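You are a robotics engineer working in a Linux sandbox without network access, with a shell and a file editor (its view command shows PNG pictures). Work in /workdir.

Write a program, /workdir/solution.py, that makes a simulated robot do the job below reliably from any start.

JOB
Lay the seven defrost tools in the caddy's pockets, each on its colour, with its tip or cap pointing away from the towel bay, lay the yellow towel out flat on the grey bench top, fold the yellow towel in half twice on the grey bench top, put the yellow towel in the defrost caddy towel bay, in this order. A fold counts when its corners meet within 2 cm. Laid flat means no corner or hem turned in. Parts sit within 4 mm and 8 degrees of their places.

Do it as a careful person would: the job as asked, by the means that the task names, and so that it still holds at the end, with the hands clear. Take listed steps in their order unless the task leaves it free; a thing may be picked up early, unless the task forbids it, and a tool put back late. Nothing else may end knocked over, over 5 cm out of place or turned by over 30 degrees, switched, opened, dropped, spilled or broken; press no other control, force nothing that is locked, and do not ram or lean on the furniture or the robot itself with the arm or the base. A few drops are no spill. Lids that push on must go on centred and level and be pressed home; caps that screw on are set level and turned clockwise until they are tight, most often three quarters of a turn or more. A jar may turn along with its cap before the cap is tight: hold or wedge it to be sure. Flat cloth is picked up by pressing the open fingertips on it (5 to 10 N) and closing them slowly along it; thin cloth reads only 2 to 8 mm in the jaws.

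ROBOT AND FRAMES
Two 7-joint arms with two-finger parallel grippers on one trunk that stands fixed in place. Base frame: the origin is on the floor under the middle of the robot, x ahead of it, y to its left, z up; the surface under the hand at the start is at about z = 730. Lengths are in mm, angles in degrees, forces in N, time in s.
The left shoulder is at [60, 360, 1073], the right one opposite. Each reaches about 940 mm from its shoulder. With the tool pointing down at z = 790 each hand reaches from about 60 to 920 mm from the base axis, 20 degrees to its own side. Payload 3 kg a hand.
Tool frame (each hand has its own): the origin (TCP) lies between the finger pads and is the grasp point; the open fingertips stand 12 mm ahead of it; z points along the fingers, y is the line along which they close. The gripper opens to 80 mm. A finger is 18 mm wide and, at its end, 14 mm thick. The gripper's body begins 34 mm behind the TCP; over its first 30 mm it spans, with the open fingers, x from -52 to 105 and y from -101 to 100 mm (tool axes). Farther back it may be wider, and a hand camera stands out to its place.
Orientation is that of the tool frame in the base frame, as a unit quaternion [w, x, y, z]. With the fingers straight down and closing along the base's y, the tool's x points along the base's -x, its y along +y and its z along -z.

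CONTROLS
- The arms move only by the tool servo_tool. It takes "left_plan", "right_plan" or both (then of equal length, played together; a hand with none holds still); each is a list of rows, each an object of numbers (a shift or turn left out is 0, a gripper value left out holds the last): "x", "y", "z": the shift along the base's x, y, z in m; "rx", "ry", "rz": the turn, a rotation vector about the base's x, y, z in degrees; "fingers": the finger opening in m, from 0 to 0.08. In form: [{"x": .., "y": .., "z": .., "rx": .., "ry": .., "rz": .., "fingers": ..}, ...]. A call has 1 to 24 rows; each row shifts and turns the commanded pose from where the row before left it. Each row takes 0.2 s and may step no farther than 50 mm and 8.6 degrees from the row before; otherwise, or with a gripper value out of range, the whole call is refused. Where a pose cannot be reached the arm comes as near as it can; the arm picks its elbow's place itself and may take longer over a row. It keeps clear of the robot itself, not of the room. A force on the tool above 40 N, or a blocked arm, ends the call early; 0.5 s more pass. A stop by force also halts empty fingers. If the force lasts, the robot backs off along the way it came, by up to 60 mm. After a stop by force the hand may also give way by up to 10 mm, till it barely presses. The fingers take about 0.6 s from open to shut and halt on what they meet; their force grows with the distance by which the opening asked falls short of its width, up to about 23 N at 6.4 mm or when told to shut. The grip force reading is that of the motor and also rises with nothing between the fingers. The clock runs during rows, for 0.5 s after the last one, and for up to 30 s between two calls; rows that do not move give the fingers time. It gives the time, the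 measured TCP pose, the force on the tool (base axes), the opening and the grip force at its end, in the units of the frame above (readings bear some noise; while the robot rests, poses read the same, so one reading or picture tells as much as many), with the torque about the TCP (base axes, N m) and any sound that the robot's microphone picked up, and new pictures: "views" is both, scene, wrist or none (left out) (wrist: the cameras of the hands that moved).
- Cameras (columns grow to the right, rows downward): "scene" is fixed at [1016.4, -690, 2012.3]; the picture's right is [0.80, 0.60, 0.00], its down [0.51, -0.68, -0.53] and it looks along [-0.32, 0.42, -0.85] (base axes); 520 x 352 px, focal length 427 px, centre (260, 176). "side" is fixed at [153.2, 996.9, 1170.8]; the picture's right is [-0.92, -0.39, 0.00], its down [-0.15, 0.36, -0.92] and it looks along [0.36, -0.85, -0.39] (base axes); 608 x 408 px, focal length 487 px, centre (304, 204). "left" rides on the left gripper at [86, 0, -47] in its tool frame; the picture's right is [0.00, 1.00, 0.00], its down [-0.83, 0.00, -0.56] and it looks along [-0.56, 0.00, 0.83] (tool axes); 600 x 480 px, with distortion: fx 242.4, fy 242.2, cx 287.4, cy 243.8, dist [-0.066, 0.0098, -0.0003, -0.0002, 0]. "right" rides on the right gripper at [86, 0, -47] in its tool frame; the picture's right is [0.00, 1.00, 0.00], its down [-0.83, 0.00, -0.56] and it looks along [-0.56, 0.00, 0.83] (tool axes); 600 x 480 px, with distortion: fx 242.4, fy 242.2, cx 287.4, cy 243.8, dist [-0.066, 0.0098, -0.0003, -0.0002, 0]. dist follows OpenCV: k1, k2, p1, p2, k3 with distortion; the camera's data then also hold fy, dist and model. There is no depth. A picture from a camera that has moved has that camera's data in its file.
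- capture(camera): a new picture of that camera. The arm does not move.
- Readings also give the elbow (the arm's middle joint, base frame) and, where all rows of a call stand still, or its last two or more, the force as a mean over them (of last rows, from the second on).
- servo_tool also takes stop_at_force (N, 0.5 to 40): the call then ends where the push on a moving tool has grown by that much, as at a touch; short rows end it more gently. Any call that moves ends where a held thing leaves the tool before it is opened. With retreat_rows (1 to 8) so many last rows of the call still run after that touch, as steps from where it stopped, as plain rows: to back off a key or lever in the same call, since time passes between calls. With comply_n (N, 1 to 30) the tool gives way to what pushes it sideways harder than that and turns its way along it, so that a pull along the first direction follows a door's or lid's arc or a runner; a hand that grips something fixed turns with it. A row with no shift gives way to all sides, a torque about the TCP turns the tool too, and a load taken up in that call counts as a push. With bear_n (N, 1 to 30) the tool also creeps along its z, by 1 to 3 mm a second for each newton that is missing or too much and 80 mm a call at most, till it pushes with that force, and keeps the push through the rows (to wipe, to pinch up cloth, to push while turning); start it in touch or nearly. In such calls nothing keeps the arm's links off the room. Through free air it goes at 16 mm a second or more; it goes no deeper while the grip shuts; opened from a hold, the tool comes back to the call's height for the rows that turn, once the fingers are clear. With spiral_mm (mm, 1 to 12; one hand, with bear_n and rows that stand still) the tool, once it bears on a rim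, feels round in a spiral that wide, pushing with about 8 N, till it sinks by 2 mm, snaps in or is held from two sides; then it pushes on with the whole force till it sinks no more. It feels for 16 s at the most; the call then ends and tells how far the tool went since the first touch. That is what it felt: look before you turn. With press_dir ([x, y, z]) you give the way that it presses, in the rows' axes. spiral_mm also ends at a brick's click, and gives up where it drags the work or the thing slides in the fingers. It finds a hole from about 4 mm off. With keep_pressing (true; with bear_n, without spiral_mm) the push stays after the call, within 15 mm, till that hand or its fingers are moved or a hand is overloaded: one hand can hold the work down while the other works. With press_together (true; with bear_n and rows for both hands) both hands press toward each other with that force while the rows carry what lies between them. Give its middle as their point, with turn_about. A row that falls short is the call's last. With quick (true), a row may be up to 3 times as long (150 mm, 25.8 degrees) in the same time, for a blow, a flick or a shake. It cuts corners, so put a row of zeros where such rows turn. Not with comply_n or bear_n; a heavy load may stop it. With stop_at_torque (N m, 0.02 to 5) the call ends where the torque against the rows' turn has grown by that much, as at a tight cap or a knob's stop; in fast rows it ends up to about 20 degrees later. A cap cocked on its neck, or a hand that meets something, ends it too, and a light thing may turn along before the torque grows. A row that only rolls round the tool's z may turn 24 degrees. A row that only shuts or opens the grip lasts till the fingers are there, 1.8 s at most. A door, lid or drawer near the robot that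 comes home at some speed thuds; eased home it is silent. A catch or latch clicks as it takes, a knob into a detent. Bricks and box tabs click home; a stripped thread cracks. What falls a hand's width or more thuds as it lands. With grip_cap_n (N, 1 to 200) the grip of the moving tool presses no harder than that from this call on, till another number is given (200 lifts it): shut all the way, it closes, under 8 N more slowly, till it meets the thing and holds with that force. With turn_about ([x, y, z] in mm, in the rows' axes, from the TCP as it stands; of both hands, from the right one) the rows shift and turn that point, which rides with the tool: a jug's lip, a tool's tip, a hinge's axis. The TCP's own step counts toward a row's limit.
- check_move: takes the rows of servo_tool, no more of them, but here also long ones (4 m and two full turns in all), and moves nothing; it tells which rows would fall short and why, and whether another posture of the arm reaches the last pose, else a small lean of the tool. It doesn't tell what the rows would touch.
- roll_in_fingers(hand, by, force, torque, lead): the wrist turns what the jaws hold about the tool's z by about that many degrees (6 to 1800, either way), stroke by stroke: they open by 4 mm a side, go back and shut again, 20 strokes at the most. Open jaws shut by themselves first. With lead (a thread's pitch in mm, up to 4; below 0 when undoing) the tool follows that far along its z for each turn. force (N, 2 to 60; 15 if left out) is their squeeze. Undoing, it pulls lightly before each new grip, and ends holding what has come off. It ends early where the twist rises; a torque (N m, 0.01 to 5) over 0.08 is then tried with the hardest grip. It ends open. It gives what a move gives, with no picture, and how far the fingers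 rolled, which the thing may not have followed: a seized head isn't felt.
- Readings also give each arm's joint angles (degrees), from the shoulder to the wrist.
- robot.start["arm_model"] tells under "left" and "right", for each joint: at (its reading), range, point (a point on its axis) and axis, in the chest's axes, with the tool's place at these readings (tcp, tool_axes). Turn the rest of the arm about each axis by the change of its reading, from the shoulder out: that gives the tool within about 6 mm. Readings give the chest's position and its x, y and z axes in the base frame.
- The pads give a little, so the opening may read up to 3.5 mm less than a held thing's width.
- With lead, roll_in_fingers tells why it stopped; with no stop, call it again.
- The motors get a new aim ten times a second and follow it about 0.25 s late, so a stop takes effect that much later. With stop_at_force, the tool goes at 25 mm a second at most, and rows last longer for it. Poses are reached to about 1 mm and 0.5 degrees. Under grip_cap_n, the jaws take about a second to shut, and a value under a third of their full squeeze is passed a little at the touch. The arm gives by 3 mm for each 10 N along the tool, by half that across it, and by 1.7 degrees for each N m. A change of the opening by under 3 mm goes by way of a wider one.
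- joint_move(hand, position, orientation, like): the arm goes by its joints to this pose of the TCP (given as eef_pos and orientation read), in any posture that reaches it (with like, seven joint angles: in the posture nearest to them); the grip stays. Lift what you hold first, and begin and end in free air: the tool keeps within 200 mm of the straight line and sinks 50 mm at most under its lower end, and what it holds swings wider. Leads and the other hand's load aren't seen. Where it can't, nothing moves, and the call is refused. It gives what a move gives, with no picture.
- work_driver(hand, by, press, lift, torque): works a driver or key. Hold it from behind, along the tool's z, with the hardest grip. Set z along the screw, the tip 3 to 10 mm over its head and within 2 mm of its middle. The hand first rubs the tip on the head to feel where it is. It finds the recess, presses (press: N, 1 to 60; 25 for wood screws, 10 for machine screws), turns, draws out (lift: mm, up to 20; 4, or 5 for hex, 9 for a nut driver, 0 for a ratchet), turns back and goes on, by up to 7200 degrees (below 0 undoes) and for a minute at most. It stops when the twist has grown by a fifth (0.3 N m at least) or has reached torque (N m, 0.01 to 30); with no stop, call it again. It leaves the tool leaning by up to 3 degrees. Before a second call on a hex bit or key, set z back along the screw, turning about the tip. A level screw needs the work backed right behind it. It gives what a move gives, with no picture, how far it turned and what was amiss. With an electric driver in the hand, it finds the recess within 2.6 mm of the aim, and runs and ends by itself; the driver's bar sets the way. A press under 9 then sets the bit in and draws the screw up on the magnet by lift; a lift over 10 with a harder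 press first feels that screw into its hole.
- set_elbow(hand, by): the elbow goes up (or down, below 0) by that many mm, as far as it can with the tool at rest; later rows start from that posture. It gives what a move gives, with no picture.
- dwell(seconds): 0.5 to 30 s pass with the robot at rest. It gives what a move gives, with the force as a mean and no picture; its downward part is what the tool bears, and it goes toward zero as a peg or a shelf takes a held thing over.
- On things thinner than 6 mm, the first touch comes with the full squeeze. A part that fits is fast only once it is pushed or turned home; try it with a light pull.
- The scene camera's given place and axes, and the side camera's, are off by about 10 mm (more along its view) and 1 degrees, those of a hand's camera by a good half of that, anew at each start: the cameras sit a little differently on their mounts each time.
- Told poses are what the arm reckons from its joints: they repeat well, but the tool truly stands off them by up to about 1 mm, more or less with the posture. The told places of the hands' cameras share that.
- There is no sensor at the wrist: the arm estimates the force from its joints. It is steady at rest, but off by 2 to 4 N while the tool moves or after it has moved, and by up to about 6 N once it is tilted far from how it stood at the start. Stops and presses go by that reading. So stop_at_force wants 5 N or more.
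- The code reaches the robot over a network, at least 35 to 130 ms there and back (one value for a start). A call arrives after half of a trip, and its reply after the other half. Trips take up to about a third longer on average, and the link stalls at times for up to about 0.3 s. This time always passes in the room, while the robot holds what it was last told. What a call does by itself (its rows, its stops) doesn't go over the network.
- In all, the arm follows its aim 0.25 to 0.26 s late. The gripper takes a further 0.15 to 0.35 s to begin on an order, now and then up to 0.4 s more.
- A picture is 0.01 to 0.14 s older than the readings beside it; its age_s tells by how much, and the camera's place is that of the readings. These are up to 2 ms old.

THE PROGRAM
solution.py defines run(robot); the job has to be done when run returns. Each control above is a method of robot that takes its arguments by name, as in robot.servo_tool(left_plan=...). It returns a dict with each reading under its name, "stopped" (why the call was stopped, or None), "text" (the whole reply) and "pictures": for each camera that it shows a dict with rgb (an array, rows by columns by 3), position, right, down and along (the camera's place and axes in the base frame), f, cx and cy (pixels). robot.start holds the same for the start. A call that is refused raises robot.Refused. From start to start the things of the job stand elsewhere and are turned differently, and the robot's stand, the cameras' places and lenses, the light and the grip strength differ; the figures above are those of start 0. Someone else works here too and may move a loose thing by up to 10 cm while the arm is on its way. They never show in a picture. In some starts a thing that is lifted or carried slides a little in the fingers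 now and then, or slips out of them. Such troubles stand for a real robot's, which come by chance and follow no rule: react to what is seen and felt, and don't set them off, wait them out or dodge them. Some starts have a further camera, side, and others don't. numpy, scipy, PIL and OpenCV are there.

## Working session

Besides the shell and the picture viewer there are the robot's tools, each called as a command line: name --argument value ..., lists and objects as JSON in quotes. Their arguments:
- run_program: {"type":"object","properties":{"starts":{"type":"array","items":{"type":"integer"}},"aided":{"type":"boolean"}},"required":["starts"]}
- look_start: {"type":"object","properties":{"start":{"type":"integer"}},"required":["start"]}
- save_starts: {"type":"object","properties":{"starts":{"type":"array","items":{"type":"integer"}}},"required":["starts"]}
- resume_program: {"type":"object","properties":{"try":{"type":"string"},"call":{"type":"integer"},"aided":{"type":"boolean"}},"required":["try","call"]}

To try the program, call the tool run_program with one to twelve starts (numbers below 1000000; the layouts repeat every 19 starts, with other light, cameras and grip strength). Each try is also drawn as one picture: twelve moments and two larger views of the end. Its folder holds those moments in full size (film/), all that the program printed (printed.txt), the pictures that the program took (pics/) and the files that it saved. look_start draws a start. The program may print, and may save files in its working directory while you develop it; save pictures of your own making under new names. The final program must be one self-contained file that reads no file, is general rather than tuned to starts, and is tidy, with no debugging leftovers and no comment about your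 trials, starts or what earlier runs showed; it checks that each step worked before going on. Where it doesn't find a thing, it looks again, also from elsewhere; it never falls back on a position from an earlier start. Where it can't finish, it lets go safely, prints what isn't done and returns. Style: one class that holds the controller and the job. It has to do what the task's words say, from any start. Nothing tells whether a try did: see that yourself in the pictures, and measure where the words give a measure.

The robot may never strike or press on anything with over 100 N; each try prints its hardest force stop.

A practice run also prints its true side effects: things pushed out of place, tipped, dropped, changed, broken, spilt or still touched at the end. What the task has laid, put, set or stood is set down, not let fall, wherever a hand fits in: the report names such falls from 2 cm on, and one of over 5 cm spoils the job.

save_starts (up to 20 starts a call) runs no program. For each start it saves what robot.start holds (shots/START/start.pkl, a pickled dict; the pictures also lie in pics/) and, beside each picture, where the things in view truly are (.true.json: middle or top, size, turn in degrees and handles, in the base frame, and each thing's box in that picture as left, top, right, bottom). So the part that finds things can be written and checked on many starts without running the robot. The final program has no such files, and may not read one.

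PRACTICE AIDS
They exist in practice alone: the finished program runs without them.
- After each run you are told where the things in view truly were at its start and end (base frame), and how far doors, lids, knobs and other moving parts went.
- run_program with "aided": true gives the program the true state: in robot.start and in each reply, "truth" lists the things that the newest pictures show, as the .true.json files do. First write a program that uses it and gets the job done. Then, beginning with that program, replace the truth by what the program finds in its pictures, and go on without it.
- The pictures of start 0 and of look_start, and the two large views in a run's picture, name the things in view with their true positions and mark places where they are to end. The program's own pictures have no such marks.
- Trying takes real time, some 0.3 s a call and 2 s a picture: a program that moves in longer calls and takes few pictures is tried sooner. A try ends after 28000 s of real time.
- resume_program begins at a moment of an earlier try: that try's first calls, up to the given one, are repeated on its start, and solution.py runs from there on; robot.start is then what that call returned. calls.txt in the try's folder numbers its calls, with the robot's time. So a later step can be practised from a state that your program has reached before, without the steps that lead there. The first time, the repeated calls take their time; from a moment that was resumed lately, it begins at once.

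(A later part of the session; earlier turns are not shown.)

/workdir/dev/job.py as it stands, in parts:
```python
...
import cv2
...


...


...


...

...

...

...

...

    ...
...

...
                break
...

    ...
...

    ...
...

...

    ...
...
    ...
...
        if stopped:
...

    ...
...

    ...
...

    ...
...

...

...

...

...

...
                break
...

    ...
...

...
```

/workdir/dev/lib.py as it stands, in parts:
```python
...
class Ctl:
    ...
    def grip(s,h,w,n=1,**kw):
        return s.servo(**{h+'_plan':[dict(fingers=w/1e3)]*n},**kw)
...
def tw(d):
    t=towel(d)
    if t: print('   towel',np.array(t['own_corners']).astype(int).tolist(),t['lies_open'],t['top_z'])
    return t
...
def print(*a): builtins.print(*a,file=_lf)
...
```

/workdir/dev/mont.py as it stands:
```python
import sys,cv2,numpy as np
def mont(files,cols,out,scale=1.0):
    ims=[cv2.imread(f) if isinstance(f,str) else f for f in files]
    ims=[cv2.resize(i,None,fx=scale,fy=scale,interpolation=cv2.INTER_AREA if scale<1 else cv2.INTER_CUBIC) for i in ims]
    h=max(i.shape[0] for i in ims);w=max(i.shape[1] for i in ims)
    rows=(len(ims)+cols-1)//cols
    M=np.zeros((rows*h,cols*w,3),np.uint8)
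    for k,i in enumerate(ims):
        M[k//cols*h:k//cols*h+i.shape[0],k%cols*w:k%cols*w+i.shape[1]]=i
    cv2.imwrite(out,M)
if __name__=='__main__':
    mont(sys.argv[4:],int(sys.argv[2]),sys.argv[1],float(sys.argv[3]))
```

View /workdir/dev/m1.png

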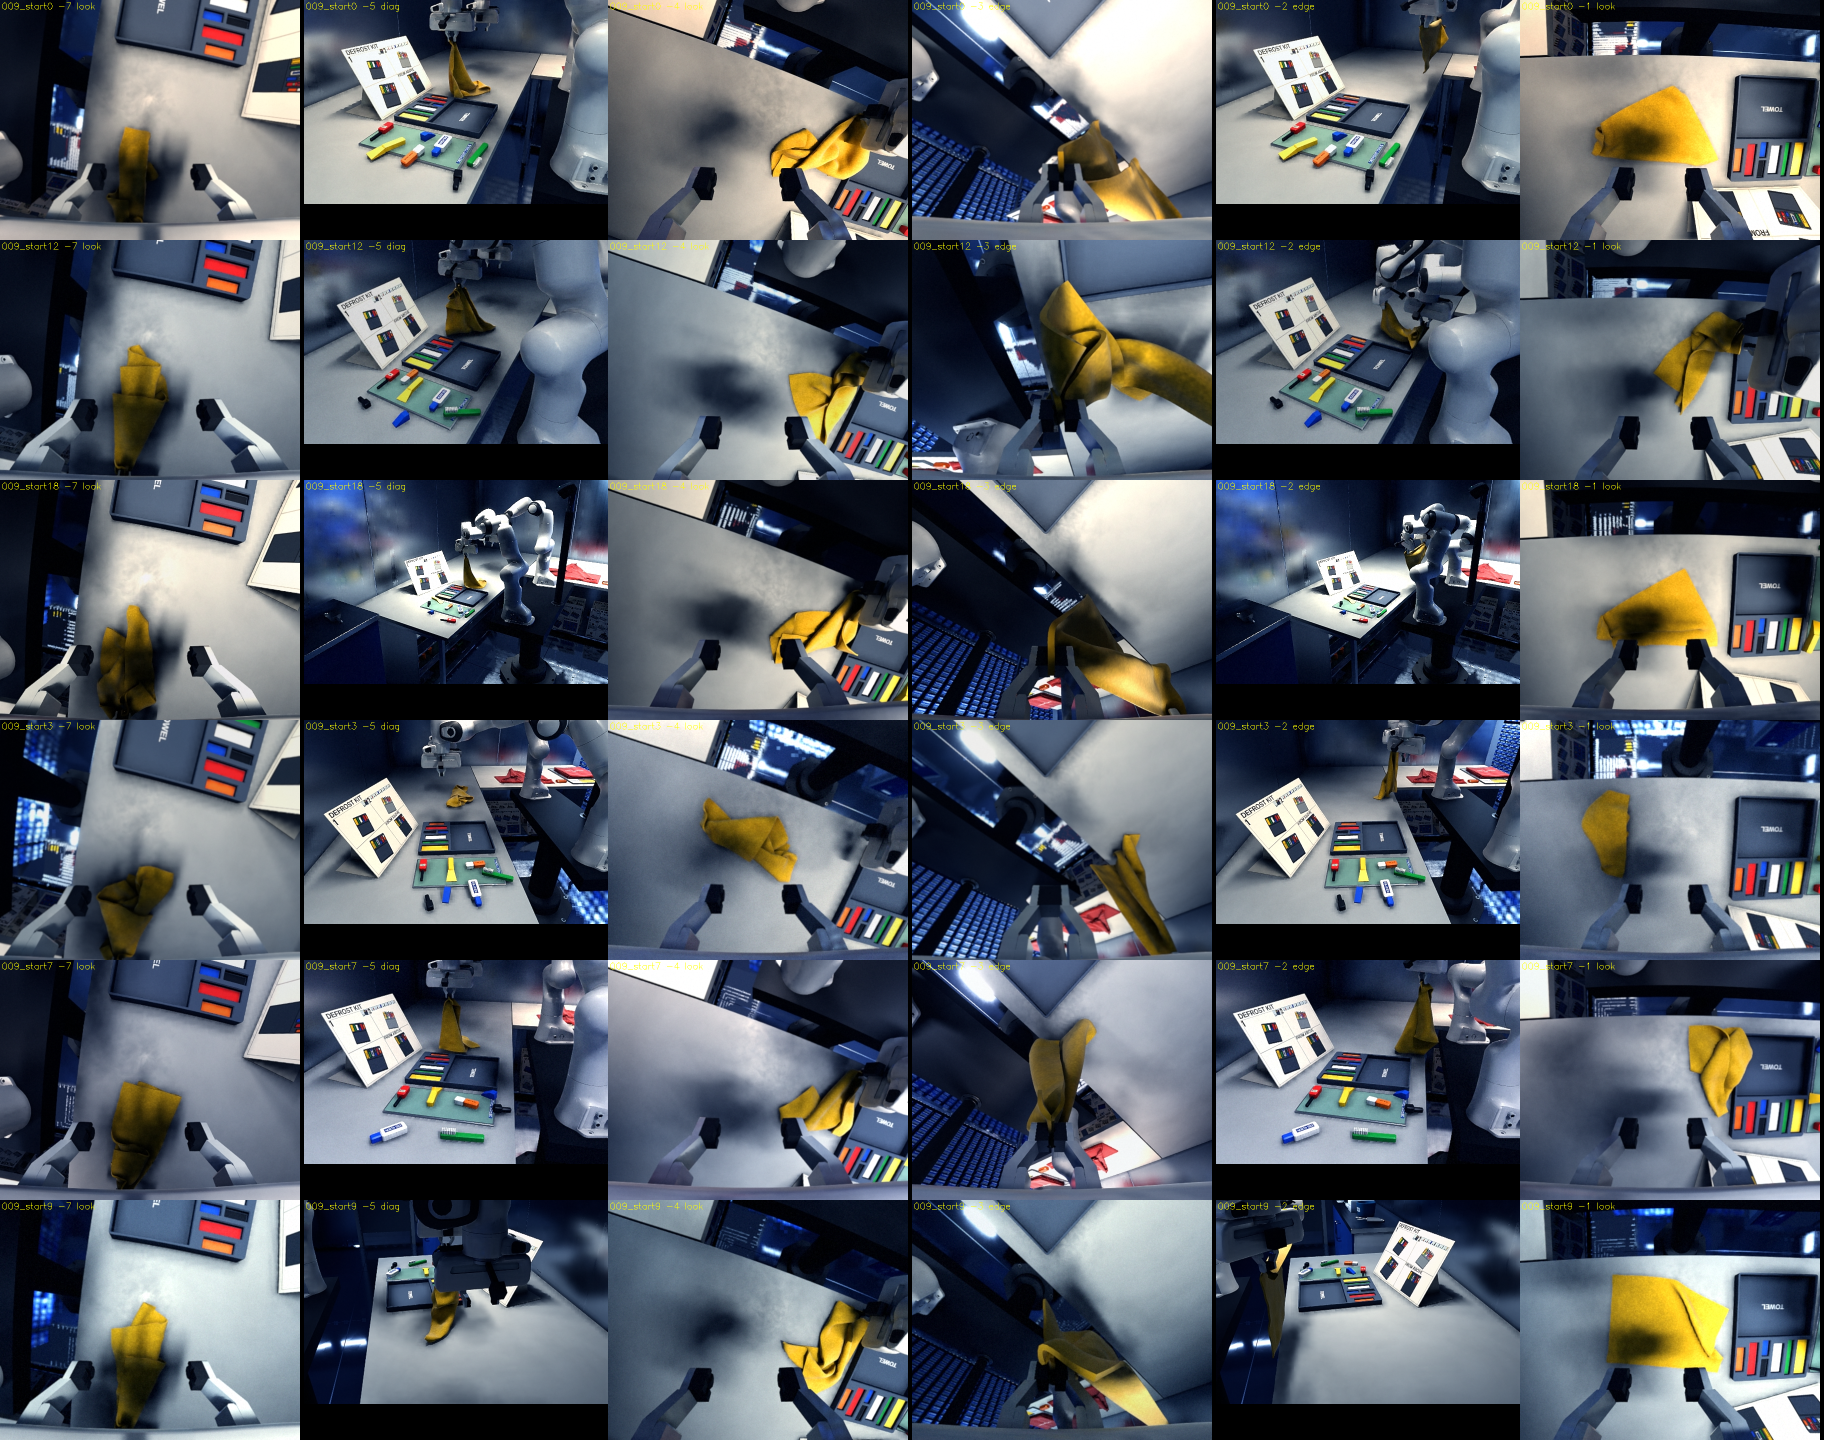

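```bash
cd /workdir; cat > dev/core.py <<'E'
"""Packs the defrost caddy: seven tools into their pockets, then the towel, laid flat and folded twice."""
import cv2
import numpy as np
from scipy.optimize import least_squares
from scipy.spatial.transform import Rotation

HANDS = ("left", "right")
SHOULDER = {"left": np.array([60.0, 360.0, 1073.0]), "right": np.array([60.0, -360.0, 1073.0])}
# How far a hand can turn about the vertical, counted from the line from its shoulder.
WRIST_TURN = {"left": (-198.0, 108.0), "right": (-108.0, 198.0)}
REACH = 700.0  # shoulder to wrist
TIP = 12.0  # fingertips ahead of the TCP
CAMERA_AT = np.array([86.0, 0.0, -47.0])
CAMERA_LEAN = 34.2
UP = np.array([0.0, 0.0, 1.0])
BENCH = 730.0

TOWEL_LONG, TOWEL_SHORT, CLOTH = 400.0, 300.0, 4.0
#TOOLCONST


class Trouble(Exception):
    """A step did not go as planned."""


def turn(axis, degrees):
    """Rotation matrix about an axis, given as a letter or a vector."""
    axis = np.eye(3)["xyz".index(axis)] if isinstance(axis, str) else unit(axis)
    return Rotation.from_rotvec(axis * np.radians(degrees)).as_matrix()


def down(yaw=0.0, pitch=0.0):
    """Hand pointing down; its camera looks toward yaw, and more steeply with a positive pitch."""
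    return turn("z", yaw) @ turn("y", pitch) @ np.diag([-1.0, 1.0, -1.0])


def unit(v):
    v = np.asarray(v, float)
    return v / max(np.linalg.norm(v), 1e-9)


def heading(v):
    return float(np.degrees(np.arctan2(v[1], v[0])))


def toward(degrees):
    return np.array([np.cos(np.radians(degrees)), np.sin(np.radians(degrees))])


def wrap(degrees, period=360.0):
    return (degrees + period / 2) % period - period / 2


def at(xy, z):
    return np.array([xy[0], xy[1], z], float)


def cross2(a, b):
    return a[..., 0] * b[..., 1] - a[..., 1] * b[..., 0]


def angle_between(a, b):
    return float(np.degrees(np.arccos(np.clip(unit(a) @ unit(b), -1, 1))))


class DefrostJob:
    def __init__(self, robot):
        self.robot = robot
        self.state = robot.start
        self.mount = {hand: np.zeros(6) for hand in HANDS}
        self.caddy = None
        #INIT

    # ------------------------------------------------------------------ arms

    def position(self, hand):
        return np.array(self.state[hand + "_eef_pos"], float)

    def rotation(self, hand):
        w, x, y, z = self.state[hand + "_orientation"]
        return Rotation.from_quat([x, y, z, w]).as_matrix()

    def opening(self, hand):
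        return self.state[hand + "_opening"]

    def force(self, hand):
        return np.array(self.state[hand + "_contact_force"], float)

    @staticmethod
    def stretch(hand, position, rotation):
        """Distance from the shoulder to the wrist with the tool at this pose."""
        axis = rotation[:, 2]
        offset = position - 207.0 * axis - SHOULDER[hand]
        along = offset @ axis
        return float(np.hypot(along, np.linalg.norm(offset - along * axis) - 88.0))

    def within_reach(self, hand, position, rotation, most=40.0):
        """The rotation, leant toward the shoulder by as much as the reach needs."""
        axis = np.cross(position - SHOULDER[hand], UP)
        for lean in np.arange(0.0, most + 1.0, 2.0):
            leant = turn(axis, lean) @ rotation
            if self.stretch(hand, position, leant) <= REACH:
                break
        return leant

    @staticmethod
    def wrist_turn(hand, position, yaw):
        """The wrist's turn for this yaw, taken in the 360 degrees around the middle of its range."""
        middle = sum(WRIST_TURN[hand]) / 2
        return middle + wrap(yaw - heading(position[:2] - SHOULDER[hand][:2]) - middle)

    def wrist_room(self, hand, position, yaw):
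        low, high = WRIST_TURN[hand]
        value = self.wrist_turn(hand, position, yaw)
        return min(value - low, high - value)

    def unwind(self, hand, position, rotation):
        """Splits a rotation into a lean and a yaw that does not jump within the wrist's range."""
        swing = np.cross(-UP, rotation[:, 2])
        lean = unit(swing) * np.arccos(np.clip(-rotation[2, 2], -1, 1))
        upright = Rotation.from_rotvec(-lean).as_matrix() @ rotation
        yaw = heading(-upright[:, 0])
        return lean, self.wrist_turn(hand, position, yaw) + heading(position - SHOULDER[hand])

    def between(self, hand, start, end, share):
        """A pose on the way between two, turning the way that the wrist can."""
        (lean0, yaw0), (lean1, yaw1) = self.unwind(hand, *start), self.unwind(hand, *end)
        lean = Rotation.from_rotvec(lean0 + (lean1 - lean0) * share).as_matrix()
        return start[0] + (end[0] - start[0]) * share, lean @ down(yaw0 + (yaw1 - yaw0) * share)

    def servo(self, **arguments):
        self.state = self.robot.servo_tool(**arguments)
        return self.state["stopped"]

    def travel(self, paths, step=45.0, fingers=None, settle=0, **options):
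        """Moves one or both hands through lists of (position, rotation); returns why it stopped, if it did."""
        poses = {hand: (self.position(hand), self.rotation(hand)) for hand in paths}
        plans = {hand: [] for hand in paths}
        for index in range(len(next(iter(paths.values())))):
            ends, count = {}, 1
            for hand, path in paths.items():
                position, rotation = path[index]
                ends[hand] = (np.asarray(position, float), poses[hand][1] if rotation is None else rotation)
                (lean0, yaw0), (lean1, yaw1) = self.unwind(hand, *poses[hand]), self.unwind(hand, *ends[hand])
                swing = np.degrees(np.linalg.norm(lean1 - lean0))
                degrees = min(swing + abs(yaw1 - yaw0), 1.25 * np.hypot(swing, yaw1 - yaw0))
                distance = np.linalg.norm(ends[hand][0] - poses[hand][0])
                count = max(count, int(np.ceil(max(distance / step, degrees / 8.3))))
            for hand in paths:
                before = poses[hand]
                for row in range(1, count + 1):
                    after = self.between(hand, poses[hand], ends[hand], row / count)
                    spin = Rotation.from_matrix(after[1] @ before[1].T).as_rotvec(degrees=True)
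                    spin *= min(1.0, 8.55 / max(np.linalg.norm(spin), 1e-9))
                    values = np.concatenate([(after[0] - before[0]) / 1000.0, spin])
                    plans[hand].append(dict(zip(("x", "y", "z", "rx", "ry", "rz"), values.tolist())))
                    before = after
            poses = ends
        for plan in plans.values():
            plan.extend({} for _ in range(settle))
            if fingers is not None:
                plan[0]["fingers"] = float(np.clip(fingers, 0.0, 80.0)) / 1000.0
        for first in range(0, len(next(iter(plans.values()))), 24):
            stopped = self.servo(**{hand + "_plan": plan[first:first + 24] for hand, plan in plans.items()}, **options)
            if stopped:
                return stopped
        return None

    def follow(self, paths, tolerance=12.0, **options):
        """Like travel, but a stop or a pose that is not reached is trouble."""
        stopped = self.travel(paths, **options)
        if stopped:
            raise Trouble(stopped)
        for hand, path in paths.items():
            if np.linalg.norm(self.position(hand) - path[-1][0]) > tolerance:
                raise Trouble(f"the {hand} hand did not get to its place")

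    def move(self, hand, position, rotation=None, **options):
        self.follow({hand: [(position, rotation)]}, **options)

    def hop(self, hand, position, rotation, clearance=130.0, **options):
        """Goes to a pose by way of a safe height over the bench."""
        here, path = self.position(hand), []
        level = BENCH + clearance
        if np.linalg.norm((position - here)[:2]) > 25.0 or angle_between(rotation[:, 1], self.rotation(hand)[:, 1]) > 10:
            if here[2] < level - 5.0:
                path.append((at(here, level), None))
            if position[2] < level - 5.0:
                path.append((at(position, level), rotation))
        self.follow({hand: path + [(position, rotation)]}, **options)

    def set_fingers(self, hands, width, **options):
        return self.servo(**{hand + "_plan": [{"fingers": float(width) / 1000.0}] for hand in hands}, **options)

    def park(self, hand):
        side = 1.0 if hand == "left" else -1.0
        place = np.array([420.0, 440.0 * side, 1040.0])
        if np.linalg.norm(self.position(hand) - place) > 20.0:
            self.hop(hand, place, down(0.0), clearance=220.0, tolerance=60.0)

    # --------------------------------------------------------------- cameras

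    def photograph(self, hand):
        """A picture of a hand's camera, with the hand's pose and opening."""
        reply = self.robot.capture(camera=hand)
        if hand + "_eef_pos" in reply:
            self.state = {**self.state, **reply}
        return self.as_view(hand, reply["pictures"][hand])

    def as_view(self, hand, picture):
        axes = np.array([picture["right"], picture["down"], picture["along"]], float).T
        return {"hand": hand, "rgb": np.asarray(picture["rgb"]), "place": np.array(picture["position"], float),
                "axes": Rotation.from_matrix(axes).as_matrix(),
                "focal": np.array([picture["f"], picture.get("fy", picture["f"])], float),
                "centre": np.array([picture["cx"], picture["cy"]], float),
                "dist": np.array(picture.get("dist", np.zeros(5)), float),
                "tcp": self.position(hand), "tool": self.rotation(hand), "opening": self.opening(hand)}

    def camera(self, view, mount=None):
        """The camera's place and axes, corrected for how it sits on its mount."""
        mount = self.mount[view["hand"]] if mount is None else mount
        axes = view["axes"] @ Rotation.from_rotvec(mount[3:], degrees=True).as_matrix()
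        return view["place"] + view["axes"] @ mount[:3], axes

    def project(self, view, points, mount=None):
        """Pixels of points in the base frame; points that the lens cannot see land far outside."""
        place, axes = self.camera(view, mount)
        local = (np.asarray(points, float) - place) @ axes
        depth = np.maximum(local[..., 2], 1e-3)
        x, y = local[..., 0] / depth, local[..., 1] / depth
        k1, k2, p1, p2, k3 = view["dist"]
        r2 = np.minimum(x * x + y * y, 4.0)
        radial = 1 + r2 * (k1 + r2 * (k2 + r2 * k3))
        seen = np.stack([x * radial + 2 * p1 * x * y + p2 * (r2 + 2 * x * x),
                         y * radial + 2 * p2 * x * y + p1 * (r2 + 2 * y * y)], -1)
        return np.clip(seen * view["focal"] + view["centre"] - 0.5, -4000.0, 4000.0)

    def on_plane(self, view, pixels, z):
        """Where the rays through these pixels meet a level plane."""
        matrix = np.array([[view["focal"][0], 0, view["centre"][0] - 0.5],
                           [0, view["focal"][1], view["centre"][1] - 0.5], [0, 0, 1]])
        flat = cv2.undistortPoints(np.asarray(pixels, float).reshape(-1, 1, 2), matrix, view["dist"])[:, 0]
        place, axes = self.camera(view)
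        rays = np.column_stack([flat, np.ones(len(flat))]) @ axes.T
        return place + rays * ((z - place[2]) / np.minimum(rays[:, 2], -0.05))[:, None]

    def unblocked(self, view):
        """Mask of the pixels that the hand's own fingers and body do not cover."""
        mask = np.full(view["rgb"].shape[:2], 255, np.uint8)
        gap = view["opening"] / 2
        for side in (-1.0, 1.0):
            for z0, z1, inner, outer, half in ((13.0, -13.0, -1.0, 16.0, 11.0), (-11.0, -36.0, 4.0, 33.0, 13.0)):
                box = [(x, side * (gap + y), z) for x in (-half, half) for y in (inner, outer) for z in (z0, z1)]
                pixels = self.project(view, view["tcp"] + np.array(box) @ view["tool"].T)
                cv2.fillConvexPoly(mask, cv2.convexHull(np.round(pixels).astype(np.int32)), 0)
        rim = np.array([(24.0, y, -33.0) for y in np.linspace(-90.0, 90.0, 13)])
        pixels = self.project(view, view["tcp"] + rim @ view["tool"].T)
        mask[int(pixels[:, 1].min()):] = 0
        mask[:2] = mask[:, :2] = mask[:, -2:] = 0
        return cv2.erode(mask, np.ones((7, 7), np.uint8))

    def from_above(self, view, image, low, size, scale, z):
        """An image of the view, redrawn on a level plane: rows run along x and columns along y from low."""
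        rows, columns = np.mgrid[0:int(size[0] / scale), 0:int(size[1] / scale)]
        points = np.stack([low[0] + rows * scale, low[1] + columns * scale, np.full(rows.shape, float(z))], -1)
        pixels = self.project(view, points).astype(np.float32)
        return cv2.remap(image, pixels[..., 0], pixels[..., 1], cv2.INTER_LINEAR)

    def viewpoint(self, hand, target, height, yaw=0.0, pitch=20.0, ahead=16.0):
        """A pose within reach from which the target shows clear of the fingers, as steeply as may be."""
        for pitch in np.arange(pitch, -31.0, -5.0):
            rotation = down(yaw, pitch)
            back = height * np.tan(np.radians(CAMERA_LEAN - ahead - pitch))
            position = at(target[:2] - back * toward(yaw), BENCH + height) - rotation @ CAMERA_AT
            if self.stretch(hand, position, rotation) <= REACH - 10.0:
                break
        return position, rotation

    def look(self, hand, target, height, yaw=0.0, pitch=20.0, ahead=16.0):
        position, rotation = self.viewpoint(hand, np.asarray(target, float), height, yaw, pitch, ahead)
        self.hop(hand, position, rotation, fingers=80.0, tolerance=80.0, settle=1)
        return self.photograph(hand)

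    def in_caddy(self, points):
        """Base coordinates of points given in the caddy's frame, whose x runs from the bay to the pockets."""
        points = np.asarray(points, float)
        size = points.shape[-1]
        return points @ turn("z", self.caddy[2])[:size, :size].T + at(self.caddy, BENCH)[:size]
E
cat > dev/cloth.py <<'E'
    # ----------------------------------------------------- seeing the towel

    def towel_outline(self, view):
        """The towel's outline on the bench, a point per mm, and whether all of it is in sight."""
        rgb = cv2.GaussianBlur(view["rgb"].astype(np.float32), (0, 0), 0.8)
        red, green, blue = rgb[..., 0], rgb[..., 1], rgb[..., 2]
        yellow = (np.minimum(red, 1.15 * green) - blue) / (np.maximum(red, green) + 14.0)
        yellow[green < 0.45 * red] = 0.0
        low, size, scale = np.array([150.0, -1150.0]), (1000.0, 1600.0), 1.5
        sight = self.from_above(view, self.unblocked(view), low, size, scale, BENCH + CLOTH) > 250
        mask = (self.from_above(view, yellow, low, size, scale, BENCH + CLOTH) > 0.36) & sight
        pockets = self.in_caddy([(30, -150), (185, -150), (185, 150), (30, 150)])
        mask = mask.astype(np.uint8)
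        cv2.fillConvexPoly(mask, np.round((pockets - low)[:, ::-1] / scale).astype(np.int32), 0)
        mask = cv2.morphologyEx(mask, cv2.MORPH_CLOSE, np.ones((5, 5), np.uint8))
        contours, _ = cv2.findContours(mask, cv2.RETR_EXTERNAL, cv2.CHAIN_APPROX_NONE)
        contour = max(contours, key=cv2.contourArea, default=None)
        if contour is None or cv2.contourArea(contour) * scale ** 2 < 5000.0:
            return None, False
        cells = contour[:, 0, ::-1]
        whole = bool(cv2.erode(sight.astype(np.uint8), np.ones((5, 5), np.uint8))[cells[:, 0], cells[:, 1]].all())
        points = low + cells * scale
        if cross2(points, np.roll(points, -1, 0)).sum() < 0:
            points = points[::-1]
        points = sum(np.roll(points, shift, 0) for shift in (-1, 0, 1)) / 3
        points = np.vstack([points, points[:1]])
        run = np.concatenate([[0.0], np.cumsum(np.linalg.norm(np.diff(points, axis=0), axis=1))])
        marks = np.arange(0.0, run[-1], 1.0)
        return np.column_stack([np.interp(marks, run, points[:, axis]) for axis in (0, 1)]), whole

    @staticmethod
    def corners_of(outline):
        """The outline's convex corners: place, the two legs, the angle and how far the legs run straight."""
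        count = len(outline)
        before, after = np.roll(outline, 24, 0) - outline, np.roll(outline, -24, 0) - outline
        angles = np.degrees(np.arctan2(cross2(after, before), (after * before).sum(1))) % 360
        corners = []
        for index in np.flatnonzero(angles < 132):
            if np.argmin(angles[(index + np.arange(-22, 23)) % count]) != 22:
                continue
            legs, bases, runs = [], [], []
            for way in (1, -1):
                points = outline[(index + way * np.arange(7, min(420, count // 2))) % count]
                near = points[:34]
                leg = np.linalg.svd(near - near.mean(0), full_matrices=False)[2][0]
                leg = leg * np.sign(leg @ (near[-1] - near[0]))
                astray = np.abs(cross2(leg, points - near.mean(0))) > 2.0 + 0.07 * np.arange(len(points))
                legs.append(leg)
                bases.append(near.mean(0))
                runs.append(7 + (int(np.argmax(astray)) if astray.any() else len(points)))
            place = outline[index]
            sine = cross2(legs[0], legs[1])
            if sine > 0.3:
                meet = bases[0] + legs[0] * cross2(bases[1] - bases[0], legs[1]) / sine
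                blunt = float(np.linalg.norm(meet - place))
                place = meet if blunt < 6.0 else place
            else:
                blunt = 20.0
            angle = angle_between(*legs)
            corners.append({"at": place, "legs": legs, "runs": runs, "angle": angle, "inward": unit(legs[0] + legs[1]),
                            "square": abs(angle - 90) < 13 and blunt < 7.0 and min(runs) > 38})
        return corners

    def find_towel(self, expected):
        """Looks at the towel from above until all of it is in sight; if it is not there, searches the bench."""
        places = [expected, (600.0, -350.0), (550.0, -700.0), (800.0, -400.0), (480.0, -50.0)]
        for place in places:
            height = 430.0
            for _ in range(3):
                outline, whole = self.towel_outline(self.look("right", place, height))
                if outline is None:
                    break
                if whole:
                    area = cross2(outline, np.roll(outline, -1, 0)).sum() / 2
                    return {"outline": outline, "corners": self.corners_of(outline), "area": area,
                            "centre": (outline.min(0) + outline.max(0)) / 2}
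                place, height = (outline.min(0) + outline.max(0)) / 2, height + 50.0
        raise Trouble("the towel was not found")

    @staticmethod
    def rectangle_of(towel):
        """The best rectangle round the towel: its corners, its sides (long first) and how far the outline falls inside."""
        outline = towel["outline"]
        box = cv2.boxPoints(cv2.minAreaRect(outline.astype(np.float32))).astype(float)
        sides = np.linalg.norm(box - np.roll(box, -1, 0), axis=1)[:2]
        corner_gap = max(np.linalg.norm(outline - corner, axis=1).min() for corner in box)
        inside = np.min([np.abs(cross2(unit(box[(k + 1) % 4] - box[k]), outline - box[k])) for k in range(4)], axis=0)
        return box, np.sort(sides)[::-1], max(corner_gap, inside.max())

    def is_flat(self, towel):
        _, sides, fault = self.rectangle_of(towel)
        square = sum(corner["square"] for corner in towel["corners"])
        return (square == 4 and fault < 14.0 and towel["area"] > 0.96 * TOWEL_LONG * TOWEL_SHORT
                and sides[0] > TOWEL_LONG - 10 and sides[1] > TOWEL_SHORT - 10)

    # --------------------------------------------------- handling the towel

    def cloth_area(self):
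        """Where the towel is worked: x of the near edge, and y of the side toward the caddy."""
        corners = self.in_caddy([(-175, -135), (175, -135)])
        return self.caddy[0] - 205.0, corners[:, 1].min() - 35.0

    def press(self, hands, newtons=7.0):
        for _ in range(5):
            self.servo(**{hand + "_plan": [{}] * 3 for hand in hands}, bear_n=newtons)
            if all(self.force(hand)[2] > newtons - 2.5 for hand in hands):
                return

    def pinch(self, grips, width, layers=1):
        """Presses the open fingertips on the cloth at (xy, yaw) and shuts them; tells whether every hand holds it."""
        poses = {}
        for hand, (xy, yaw) in grips.items():
            place = at(xy, BENCH + TIP + CLOTH * layers + 3.0)
            poses[hand] = (place, self.within_reach(hand, place, down(yaw), most=16.0))
            self.hop(hand, place + 70.0 * UP, poses[hand][1], clearance=150.0, fingers=width)
        self.follow({hand: [(place + 25.0 * UP, None)] for hand, (place, _) in poses.items()}, step=25.0)
        self.travel({hand: [pose] for hand, pose in poses.items()}, step=5.0, stop_at_force=8.0)
        self.press(grips)
        self.servo(**{hand + "_plan": [{"fingers": width / 2000.0}, {"fingers": 0.0}] for hand in grips}, bear_n=7.0)
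        self.travel({hand: [(self.position(hand) + 14.0 * UP, None)] for hand in grips}, step=7.0, fingers=0.0, settle=1)
        return self.holds_cloth(grips)

    def holds_cloth(self, hands):
        return all(self.opening(hand) > 1.0 for hand in hands)

    def carry(self, paths, step=28.0, **options):
        """Moves hands that hold the cloth, leaning them where the reach needs it."""
        self.follow({hand: [(place, self.within_reach(hand, place, rotation)) for place, rotation in path]
                     for hand, path in paths.items()}, step=step, tolerance=40.0, **options)
        if not self.holds_cloth(paths):
            raise Trouble("the towel slipped from the fingers")

    def let_go(self, hands, width=50.0):
        self.set_fingers(hands, width)
        self.travel({hand: [(self.position(hand) + 30.0 * UP, None), (self.position(hand) + 120.0 * UP, None)]
                     for hand in hands}, step=30.0)

    def corner_grip(self, hand, corner, final, inset=30.0):
        """Pinch of a corner along its bisector, and the yaw at which that bisector points along final."""
        xy = corner["at"] + inset * corner["inward"]
        yaw, change = heading(corner["inward"]), wrap(final - heading(corner["inward"]))

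        def room(option):
            first = self.wrist_turn(hand, xy, option)
            low, high = WRIST_TURN[hand]
            return min(first - low, high - first, first + change - low, high - first - change)

        yaw = max((yaw, yaw + 180.0), key=room)
        return xy, yaw, yaw + change

    def can_pinch(self, hand, xy):
        near, _ = self.cloth_area()
        place = at(xy, BENCH + TIP + 70.0)
        local = turn("z", -self.caddy[2])[:2, :2] @ (xy - self.caddy[:2])
        return (self.stretch(hand, place, self.within_reach(hand, place, down(), most=10.0)) <= REACH
                and xy[0] > near - 12.0 and (local[1] < -160.0 or local[0] < -200.0))

    def draw_out(self, towel, tip):
        """Hangs the towel from one point and lays it down lengthwise, so that its farthest corner trails."""
        near, side = self.cloth_area()
        if tip is None:
            outline = towel["outline"]
            cells = np.mgrid[outline[:, 0].min():outline[:, 0].max():8, outline[:, 1].min():outline[:, 1].max():8]
            shape = outline.astype(np.float32)
            xy = max((cell for cell in cells.reshape(2, -1).T if self.can_pinch("right", cell)),
                     key=lambda cell: cv2.pointPolygonTest(shape, tuple(cell), True), default=towel["centre"])
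            yaw, final, layers = 0.0, 0.0, 6
        else:
            (xy, yaw, final), layers = self.corner_grip("right", tip, -90.0), 1
        if not self.pinch({"right": (xy, yaw)}, 46.0, layers):
            self.let_go(["right"])
            return towel["centre"]
        x = max(near + 190.0, 520.0)
        final = final if self.wrist_room("right", np.array([x, side]), final) > 0 else final + 30.0
        self.carry({"right": [(at(xy, BENCH + 220.0), down(yaw)), (at((x, -720.0), BENCH + 510.0), down(final)),
                              (at((x, -790.0), BENCH + 500.0), down(final))]}, step=32.0, settle=4)
        self.carry({"right": [(at((x, -730.0), BENCH + 460.0), down(final)), (at((x, -330.0), BENCH + 230.0), down(final)),
                              (at((x, side - 60.0), BENCH + 45.0), down(final)),
                              (at((x, side - 30.0), BENCH + 28.0), down(final))]})
        self.let_go(["right"])
        return np.array([x, side - 250.0])

    def spread(self, pair, span, drop, away, finals):
        """Takes two corners, stretches the towel between the hands and lays it down, moving toward the robot or away."""
        near, side = self.cloth_area()
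        grips = {hand: self.corner_grip(hand, corner, final) for hand, corner, final in zip(HANDS, pair, finals)}
        self.hop("right", at(grips["right"][0], BENCH + 150.0), down(grips["right"][1]), tolerance=60.0)
        if not self.pinch({hand: grip[:2] for hand, grip in grips.items()}, 46.0):
            self.let_go(HANDS)
            self.park("left")
            return (pair[0]["at"] + pair[1]["at"]) / 2
        sign = 1.0 if away else -1.0
        end = near + (TOWEL_SHORT - 20.0 if away else 25.0)
        start = end - sign * (drop + 50.0)
        lanes = {"left": side - 25.0, "right": side - 25.0 - span}
        way = [(start, drop + 25.0), (start + sign * 50.0, drop - 10.0), (end - sign * 25.0, 40.0), (end, 24.0)]
        self.carry({hand: [(self.position(hand) + 90.0 * UP, down(grips[hand][1])),
                           (at((start, lanes[hand]), BENCH + drop + 50.0), down(grips[hand][2]))] for hand in HANDS},
                   settle=4)
        self.carry({hand: [(at((x, lanes[hand]), BENCH + z), down(grips[hand][2])) for x, z in way] for hand in HANDS},
                   step=22.0)
        self.let_go(HANDS)
        self.park("left")
        return np.array([near + TOWEL_SHORT / 2, side - span / 2 - 25.0])

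    def corner_pairs(self, towel):
        """Pairs of corners that the left and the right hand can take together, with the distance between them."""
        tips = [corner for corner in towel["corners"] if corner["angle"] < 105]
        for first in tips:
            for second in tips:
                grips = [corner["at"] + 30.0 * corner["inward"] for corner in (first, second)]
                if (first["at"][1] - second["at"][1] > 220.0
                        and all(self.can_pinch(hand, xy) for hand, xy in zip(HANDS, grips))):
                    yield (first, second), float(np.linalg.norm(first["at"] - second["at"]))

    def long_hem(self, towel):
        """The pair of corners that most surely ends a long hem, and whether the towel lies toward the robot from it."""
        best = None
        for pair, distance in self.corner_pairs(towel):
            square = [corner for corner in pair if corner["square"]]
            if not square or not (325.0 if len(square) == 2 else 380.0) < distance < TOWEL_LONG + 14:
                continue
            line = unit(pair[1]["at"] - pair[0]["at"])
            askew = [min(angle_between(leg, line * way) for leg in corner["legs"]) if corner["square"]
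                     else max(angle_between(corner["inward"], line * way) - corner["angle"] / 2, 0.0)
                     for corner, way in zip(pair, (1, -1))]
            sides = [cross2(line, corner["inward"]) < 0 for corner in square]
            if max(askew) > 30.0 or len(set(sides)) > 1:
                continue
            score = 60.0 * len(square) - sum(askew) - 0.3 * abs(distance - TOWEL_LONG)
            if best is None or score > best[0]:
                best = (score, pair, sides[0])
        return best and best[1:]

    def lay_flat(self, expected):
        """Works the towel open: by a long hem if one shows, else by its diagonal, else by a single corner."""
        drawn = False
        for attempt in range(22):
            try:
                towel = self.find_towel(expected)
                if self.is_flat(towel):
                    return towel
                hem = self.long_hem(towel)
                pair, distance = max(self.corner_pairs(towel), key=lambda found: found[1], default=(None, 0.0))
                if hem and attempt % 8 != 7:
                    pair, away = hem
                    inset = sum(21.0 if corner["square"] else 28.0 for corner in pair)
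                    expected = self.spread(pair, TOWEL_LONG - inset - 4.0, TOWEL_SHORT - 20.0, away,
                                           (-135.0, 135.0) if away else (-45.0, 45.0))
                elif distance > 455.0 and attempt % 8 != 7:
                    expected = self.spread(pair, 436.0, 250.0, False, (-90.0, 90.0))
                else:
                    tips = [corner for corner in towel["corners"]
                            if corner["angle"] < 115 and self.can_pinch("right", corner["at"] + 30.0 * corner["inward"])]
                    tip = max(tips, default=None, key=lambda corner: 60.0 * corner["square"] + (
                        -corner["at"][1] if drawn else np.linalg.norm(corner["at"] - towel["centre"])))
                    expected, drawn = self.draw_out(towel, tip), True
            except Trouble as trouble:
                print(f"while laying the towel out: {trouble}")
                self.put_cloth_down()
        raise Trouble("the towel could not be laid flat")

    def put_cloth_down(self):
        """Lowers whatever cloth the hands still hold to the free bench and clears the hands."""
        near, side = self.cloth_area()
        holding = [hand for hand in HANDS if 1.0 < self.opening(hand) < 30.0]
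        if holding:
            span = float(np.linalg.norm(self.position("left") - self.position("right"))) if len(holding) == 2 else 0.0
            lanes = {"left": side - 110.0, "right": side - (110.0 + min(span, 400.0) if span else 330.0)}
            self.travel({hand: [(at((near + 130.0, lanes[hand]), max(self.position(hand)[2], BENCH + 100.0)), None),
                                (at((near + 130.0, lanes[hand]), BENCH + 75.0), None)] for hand in holding}, step=25.0)
        self.let_go(HANDS, 60.0)
        self.park("left")
E
cat > dev/build.py <<'E'
import sys,os
d='/workdir/dev/'
rd=lambda n:open(d+n).read() if os.path.exists(d+n) else ''
s=rd('core.py').replace('#TOOLCONST\n',rd('toolconst.py')).replace('        #INIT\n',rd('init.py'))
for n in ('see.py','tools.py','cloth.py','fold.py','main.py'):
    if rd(n): s+='\n'+rd(n)
open(d+'job.py','w').write(s)
if len(sys.argv)>1: open('/workdir/solution.py','w').write(s)
E
cat > dev/harness.py <<'E'
import sys,time,pickle,builtins,os,functools
import numpy as np, cv2
sys.path.insert(0,'/workdir/dev')
import job
from job import *
_lf=open('log.txt','a',buffering=1)
def log(*a): builtins.print(*a,file=_lf)
job.print=log
np.set_printoptions(precision=1,suppress=True,linewidth=200)
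class Spy:
    def __init__(s,r): s.r=r; s.n=0; s.start=r.start; s.Refused=r.Refused; s.truth={}; s.note(r.start); s.time=0
    def note(s,rep):
        for t in rep.get('truth') or []: s.truth[t['name']]=t
        s.time=rep.get('time',0)
    def __getattr__(s,k):
        f=getattr(s.r,k)
        def g(**kw):
            s.n+=1; rep=f(**kw); s.note(rep); s.last=rep
            if rep.get('stopped'): log('   STOP',s.n,rep['stopped'][:110])
            return rep
        return g
class Dev(DefrostJob):
    trace=('pinch','draw_out','spread','fold_once','is_flat')
    def __init__(s,robot):
        super().__init__(Spy(robot)); s.t0=time.time(); s.k=0; s.tag=''; os.makedirs('v',exist_ok=True)
    def photograph(s,hand):
        v=super().photograph(hand); d=dict(v); d['truth']=s.robot.last.get('truth'); d['tag']=s.tag; d['n']=s.robot.n
        d['mount']=s.mount[hand].copy(); d['caddy']=s.caddy; d['rgb']=cv2.imencode('.png',v['rgb'])[1]
        pickle.dump(d,open('v/%03d.pkl'%s.k,'wb')); v['k']=s.k; s.k+=1
        return v
    def say(s,*a): log('[%d c%d t%.0f r%.0f]'%(s.k,s.robot.n,s.robot.time,time.time()-s.t0),*a)
    def tw(s):
        t=s.robot.truth.get('yellow towel')
        return (np.array(t['own_corners']).astype(int).tolist(),t['lies_open']) if t else None
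    def find_towel(s,e):
        s.tag='towel'; t=super().find_towel(e); b,sd,f=s.rectangle_of(t)
        s.say('towel area %.2f'%(t['area']/120000),sd,'fault %.0f'%f,[(c['at'].astype(int).tolist(),int(c['angle']),'S' if c['square'] else '') for c in t['corners']]); log('      truth',s.tw())
        return t
    def pinch(s,grips,*a,**k):
        r=super().pinch(grips,*a,**k); s.say('  pinch',r,[(h,s.position(h),round(g[1]),s.opening(h),s.state[h+'_grasp_force']) for h,g in grips.items()]); return r
    def draw_out(s,t,tip): s.say('DRAW',tip and tip['at']); return super().draw_out(t,tip)
    def spread(s,pair,*a): s.say('SPREAD',[c['at'] for c in pair],a); return super().spread(pair,*a)
    def true_caddy(s):
        b=s.robot.truth['defrost caddy towel bay']; s.caddy=np.array([b['top'][0]+72,b['top'][1],0.])
def guard(f):
    import traceback
    try: f()
    except Exception: log(traceback.format_exc()); builtins.print(traceback.format_exc()[-400:])
E
cat > dev/vs.py <<'E'
"""vs.py 'glob' 'filter-expr on list V' cols scale [crop]"""
import sys,pickle,cv2,numpy as np,glob
sys.path.insert(0,'/workdir/dev')
from mont import mont
def load(f):
    d=pickle.load(open(f,'rb')); d['rgb']=cv2.imdecode(d['rgb'],1); d['k']=int(f[-7:-4]); return d
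if __name__=='__main__':
    cols=int(sys.argv[3]); sc=float(sys.argv[4]); crop=eval(sys.argv[5]) if len(sys.argv)>5 else None; ims=[]
    for r in sorted(glob.glob(sys.argv[1])):
        V=sorted(glob.glob(r+'/v/*.pkl')); T=lambda tag:[f for f in V if tag in pickle.load(open(f,'rb'))['tag']]
        sel=eval(sys.argv[2])
        for f in sel:
            d=load(f); im=np.ascontiguousarray(d['rgb'][:,:,::-1])
            if crop: im=np.ascontiguousarray(im[crop[1]:crop[3],crop[0]:crop[2]])
            cv2.putText(im,f"{r.split('start')[-1]}:{d['k']} {d['tag']}",(3,int(12/sc)),0,.4/sc,(0,255,255),max(1,int(1/sc))); ims.append(im)
        if len(glob.glob(sys.argv[1]))>1:
            while len(ims)%cols: ims.append(np.zeros((8,8,3),np.uint8))
    mont(ims,cols,'/workdir/dev/m1.png',sc)
E
python3 dev/build.py; cat > solution.py <<'E'
import sys
sys.path.insert(0,'/workdir/dev')
from harness import *
def run(robot):
    j=Dev(robot)
    def f():
        j.true_caddy(); j.park('left'); j.lay_flat((680.,-380.)); j.say('FLAT')
    guard(f)
E
cat > dev/t1.py <<'E'
import sys,pickle,glob
sys.path.insert(0,'/workdir/dev')
from job import *
from mont import mont
class R: pass
ims=[]
for f,i in [('006_start0',2),('006_start0',10),('006_start2',10),('006_start3',10),('006_start4',10),('009_start9',-1),('009_start18',-1),('003_start0',4)]:
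    L=pickle.load(open(f'runs/{f}/log.pkl','rb')); d=L[i]; r=R(); r.start=d; j=DefrostJob(r); j.caddy=np.array([535,170,0.]) 
    v=j.as_view('right',d); o,w=j.towel_outline(v); cs=j.corners_of(o)
    im=v['rgb'][:,:,::-1].copy(); im[j.unblocked(v)==0]//=2
    for p in j.project(v,np.c_[o,np.full(len(o),734)]): im[int(round(p[1])),int(round(p[0]))]=(255,0,0)
    for c in cs:
        p=j.project(v,at(c['at'],734)); cv2.putText(im,'%d%s'%(c['angle'],'S'*bool(c['square'])),(int(p[0]),int(p[1])),0,.5,(0,0,255),1)
    ims.append(im); print(f,w,[(c['at'].round(),c['runs']) for c in cs],[t['own_corners'] for t in d['truth'] if 'own_corners' in t])
mont(ims,4,'dev/m1.png',.8)
E
python3 dev/t1.py | cut -c1-330
```

```text
006_start0 True [(array([ 627., -580.]), [7, 7]), (array([ 718., -407.]), [150, 63]), (array([ 691., -272.]), [92, 156]), (array([ 611., -285.]), [71, 89]), (array([ 498., -352.]), [220, 61])] [[[685.0, -272.0, 733.0], [497.0, -353.0, 738.0], [550.0, -429.0, 733.0], [566.0, -428.0, 777.0]]]
006_start0 True [(array([ 570., -839.]), [59, 142]), (array([ 699., -563.]), [7, 302]), (array([ 668., -336.]), [183, 7]), (array([ 528., -469.]), [7, 42])] [[[570.0, -802.0, 765.0], [519.0, -484.0, 733.0], [665.0, -334.0, 734.0], [701.0, -557.0, 733.0]]]
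006_start2 True [(array([ 632., -823.]), [86, 7]), (array([ 709., -432.]), [173, 263]), (array([ 542., -370.]), [59, 44]), (array([ 498., -395.]), [95, 59])] [[[635.0, -811.0, 747.0], [713.0, -432.0, 733.0], [549.0, -367.0, 733.0], [577.0, -620.0, 732.0]]]
006_start3 False [(array([ 490., -581.]), [100, 7]), (array([ 579., -808.]), [52, 399]), (array([ 731., -348.]), [7, 69]), (array([ 459., -442.]), [143, 303])] [[[570.0, -822.0, 733.0], [453.0, -447.0, 734.0], [724.0, -349.0, 733.0], [482.0, -581.0, 739.0]]]
006_start4 False [(array([ 572., -828.]), [48, 420]), (array([ 728., -353.]), [7, 7]), (array([ 456., -443.]), [420, 303])] [[[570.0, -812.0, 746.0], [457.0, -440.0, 734.0], [724.0, -339.0, 733.0], [646.0, -540.0, 744.0]]]
009_start9 False [(array([ 408., -311.]), [190, 246]), (array([ 704., -334.]), [7, 7]), (array([ 710., -215.]), [153, 41]), (array([723., -76.]), [54, 155]), (array([675.,  18.]), [119, 94]), (array([564.,  49.]), [51, 7]), (array([520.,  69.]), [306, 54])] [[[407.0, -301.0, 733.0], [520.0, 68.0, 733.0], [736.0, 39.0, 734.0], [6
009_start18 False [(array([ 643., -381.]), [55, 74]), (array([ 661., -324.]), [42, 7]), (array([ 628., -263.]), [7, 53]), (array([ 630., -240.]), [7, 7]), (array([ 662., -215.]), [169, 40]), (array([666., -75.]), [41, 138]), (array([630.,  18.]), [67, 89]), (array([403., -79.]), [332, 237])] [[[699.0, -310.0, 734.0], [674.0, 45.
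003_start0 True [(array([ 758., -552.]), [40, 45]), (array([ 788., -548.]), [7, 40]), (array([ 799., -498.]), [7, 44]), (array([ 824., -459.]), [66, 45]), (array([ 780., -302.]), [60, 70]), (array([ 694., -335.]), [50, 44]), (array([ 673., -481.]), [66, 103])] [[[692.0, -334.0, 736.0], [745.0, -450.0, 733.0], [787.0, -548.0, 733
```

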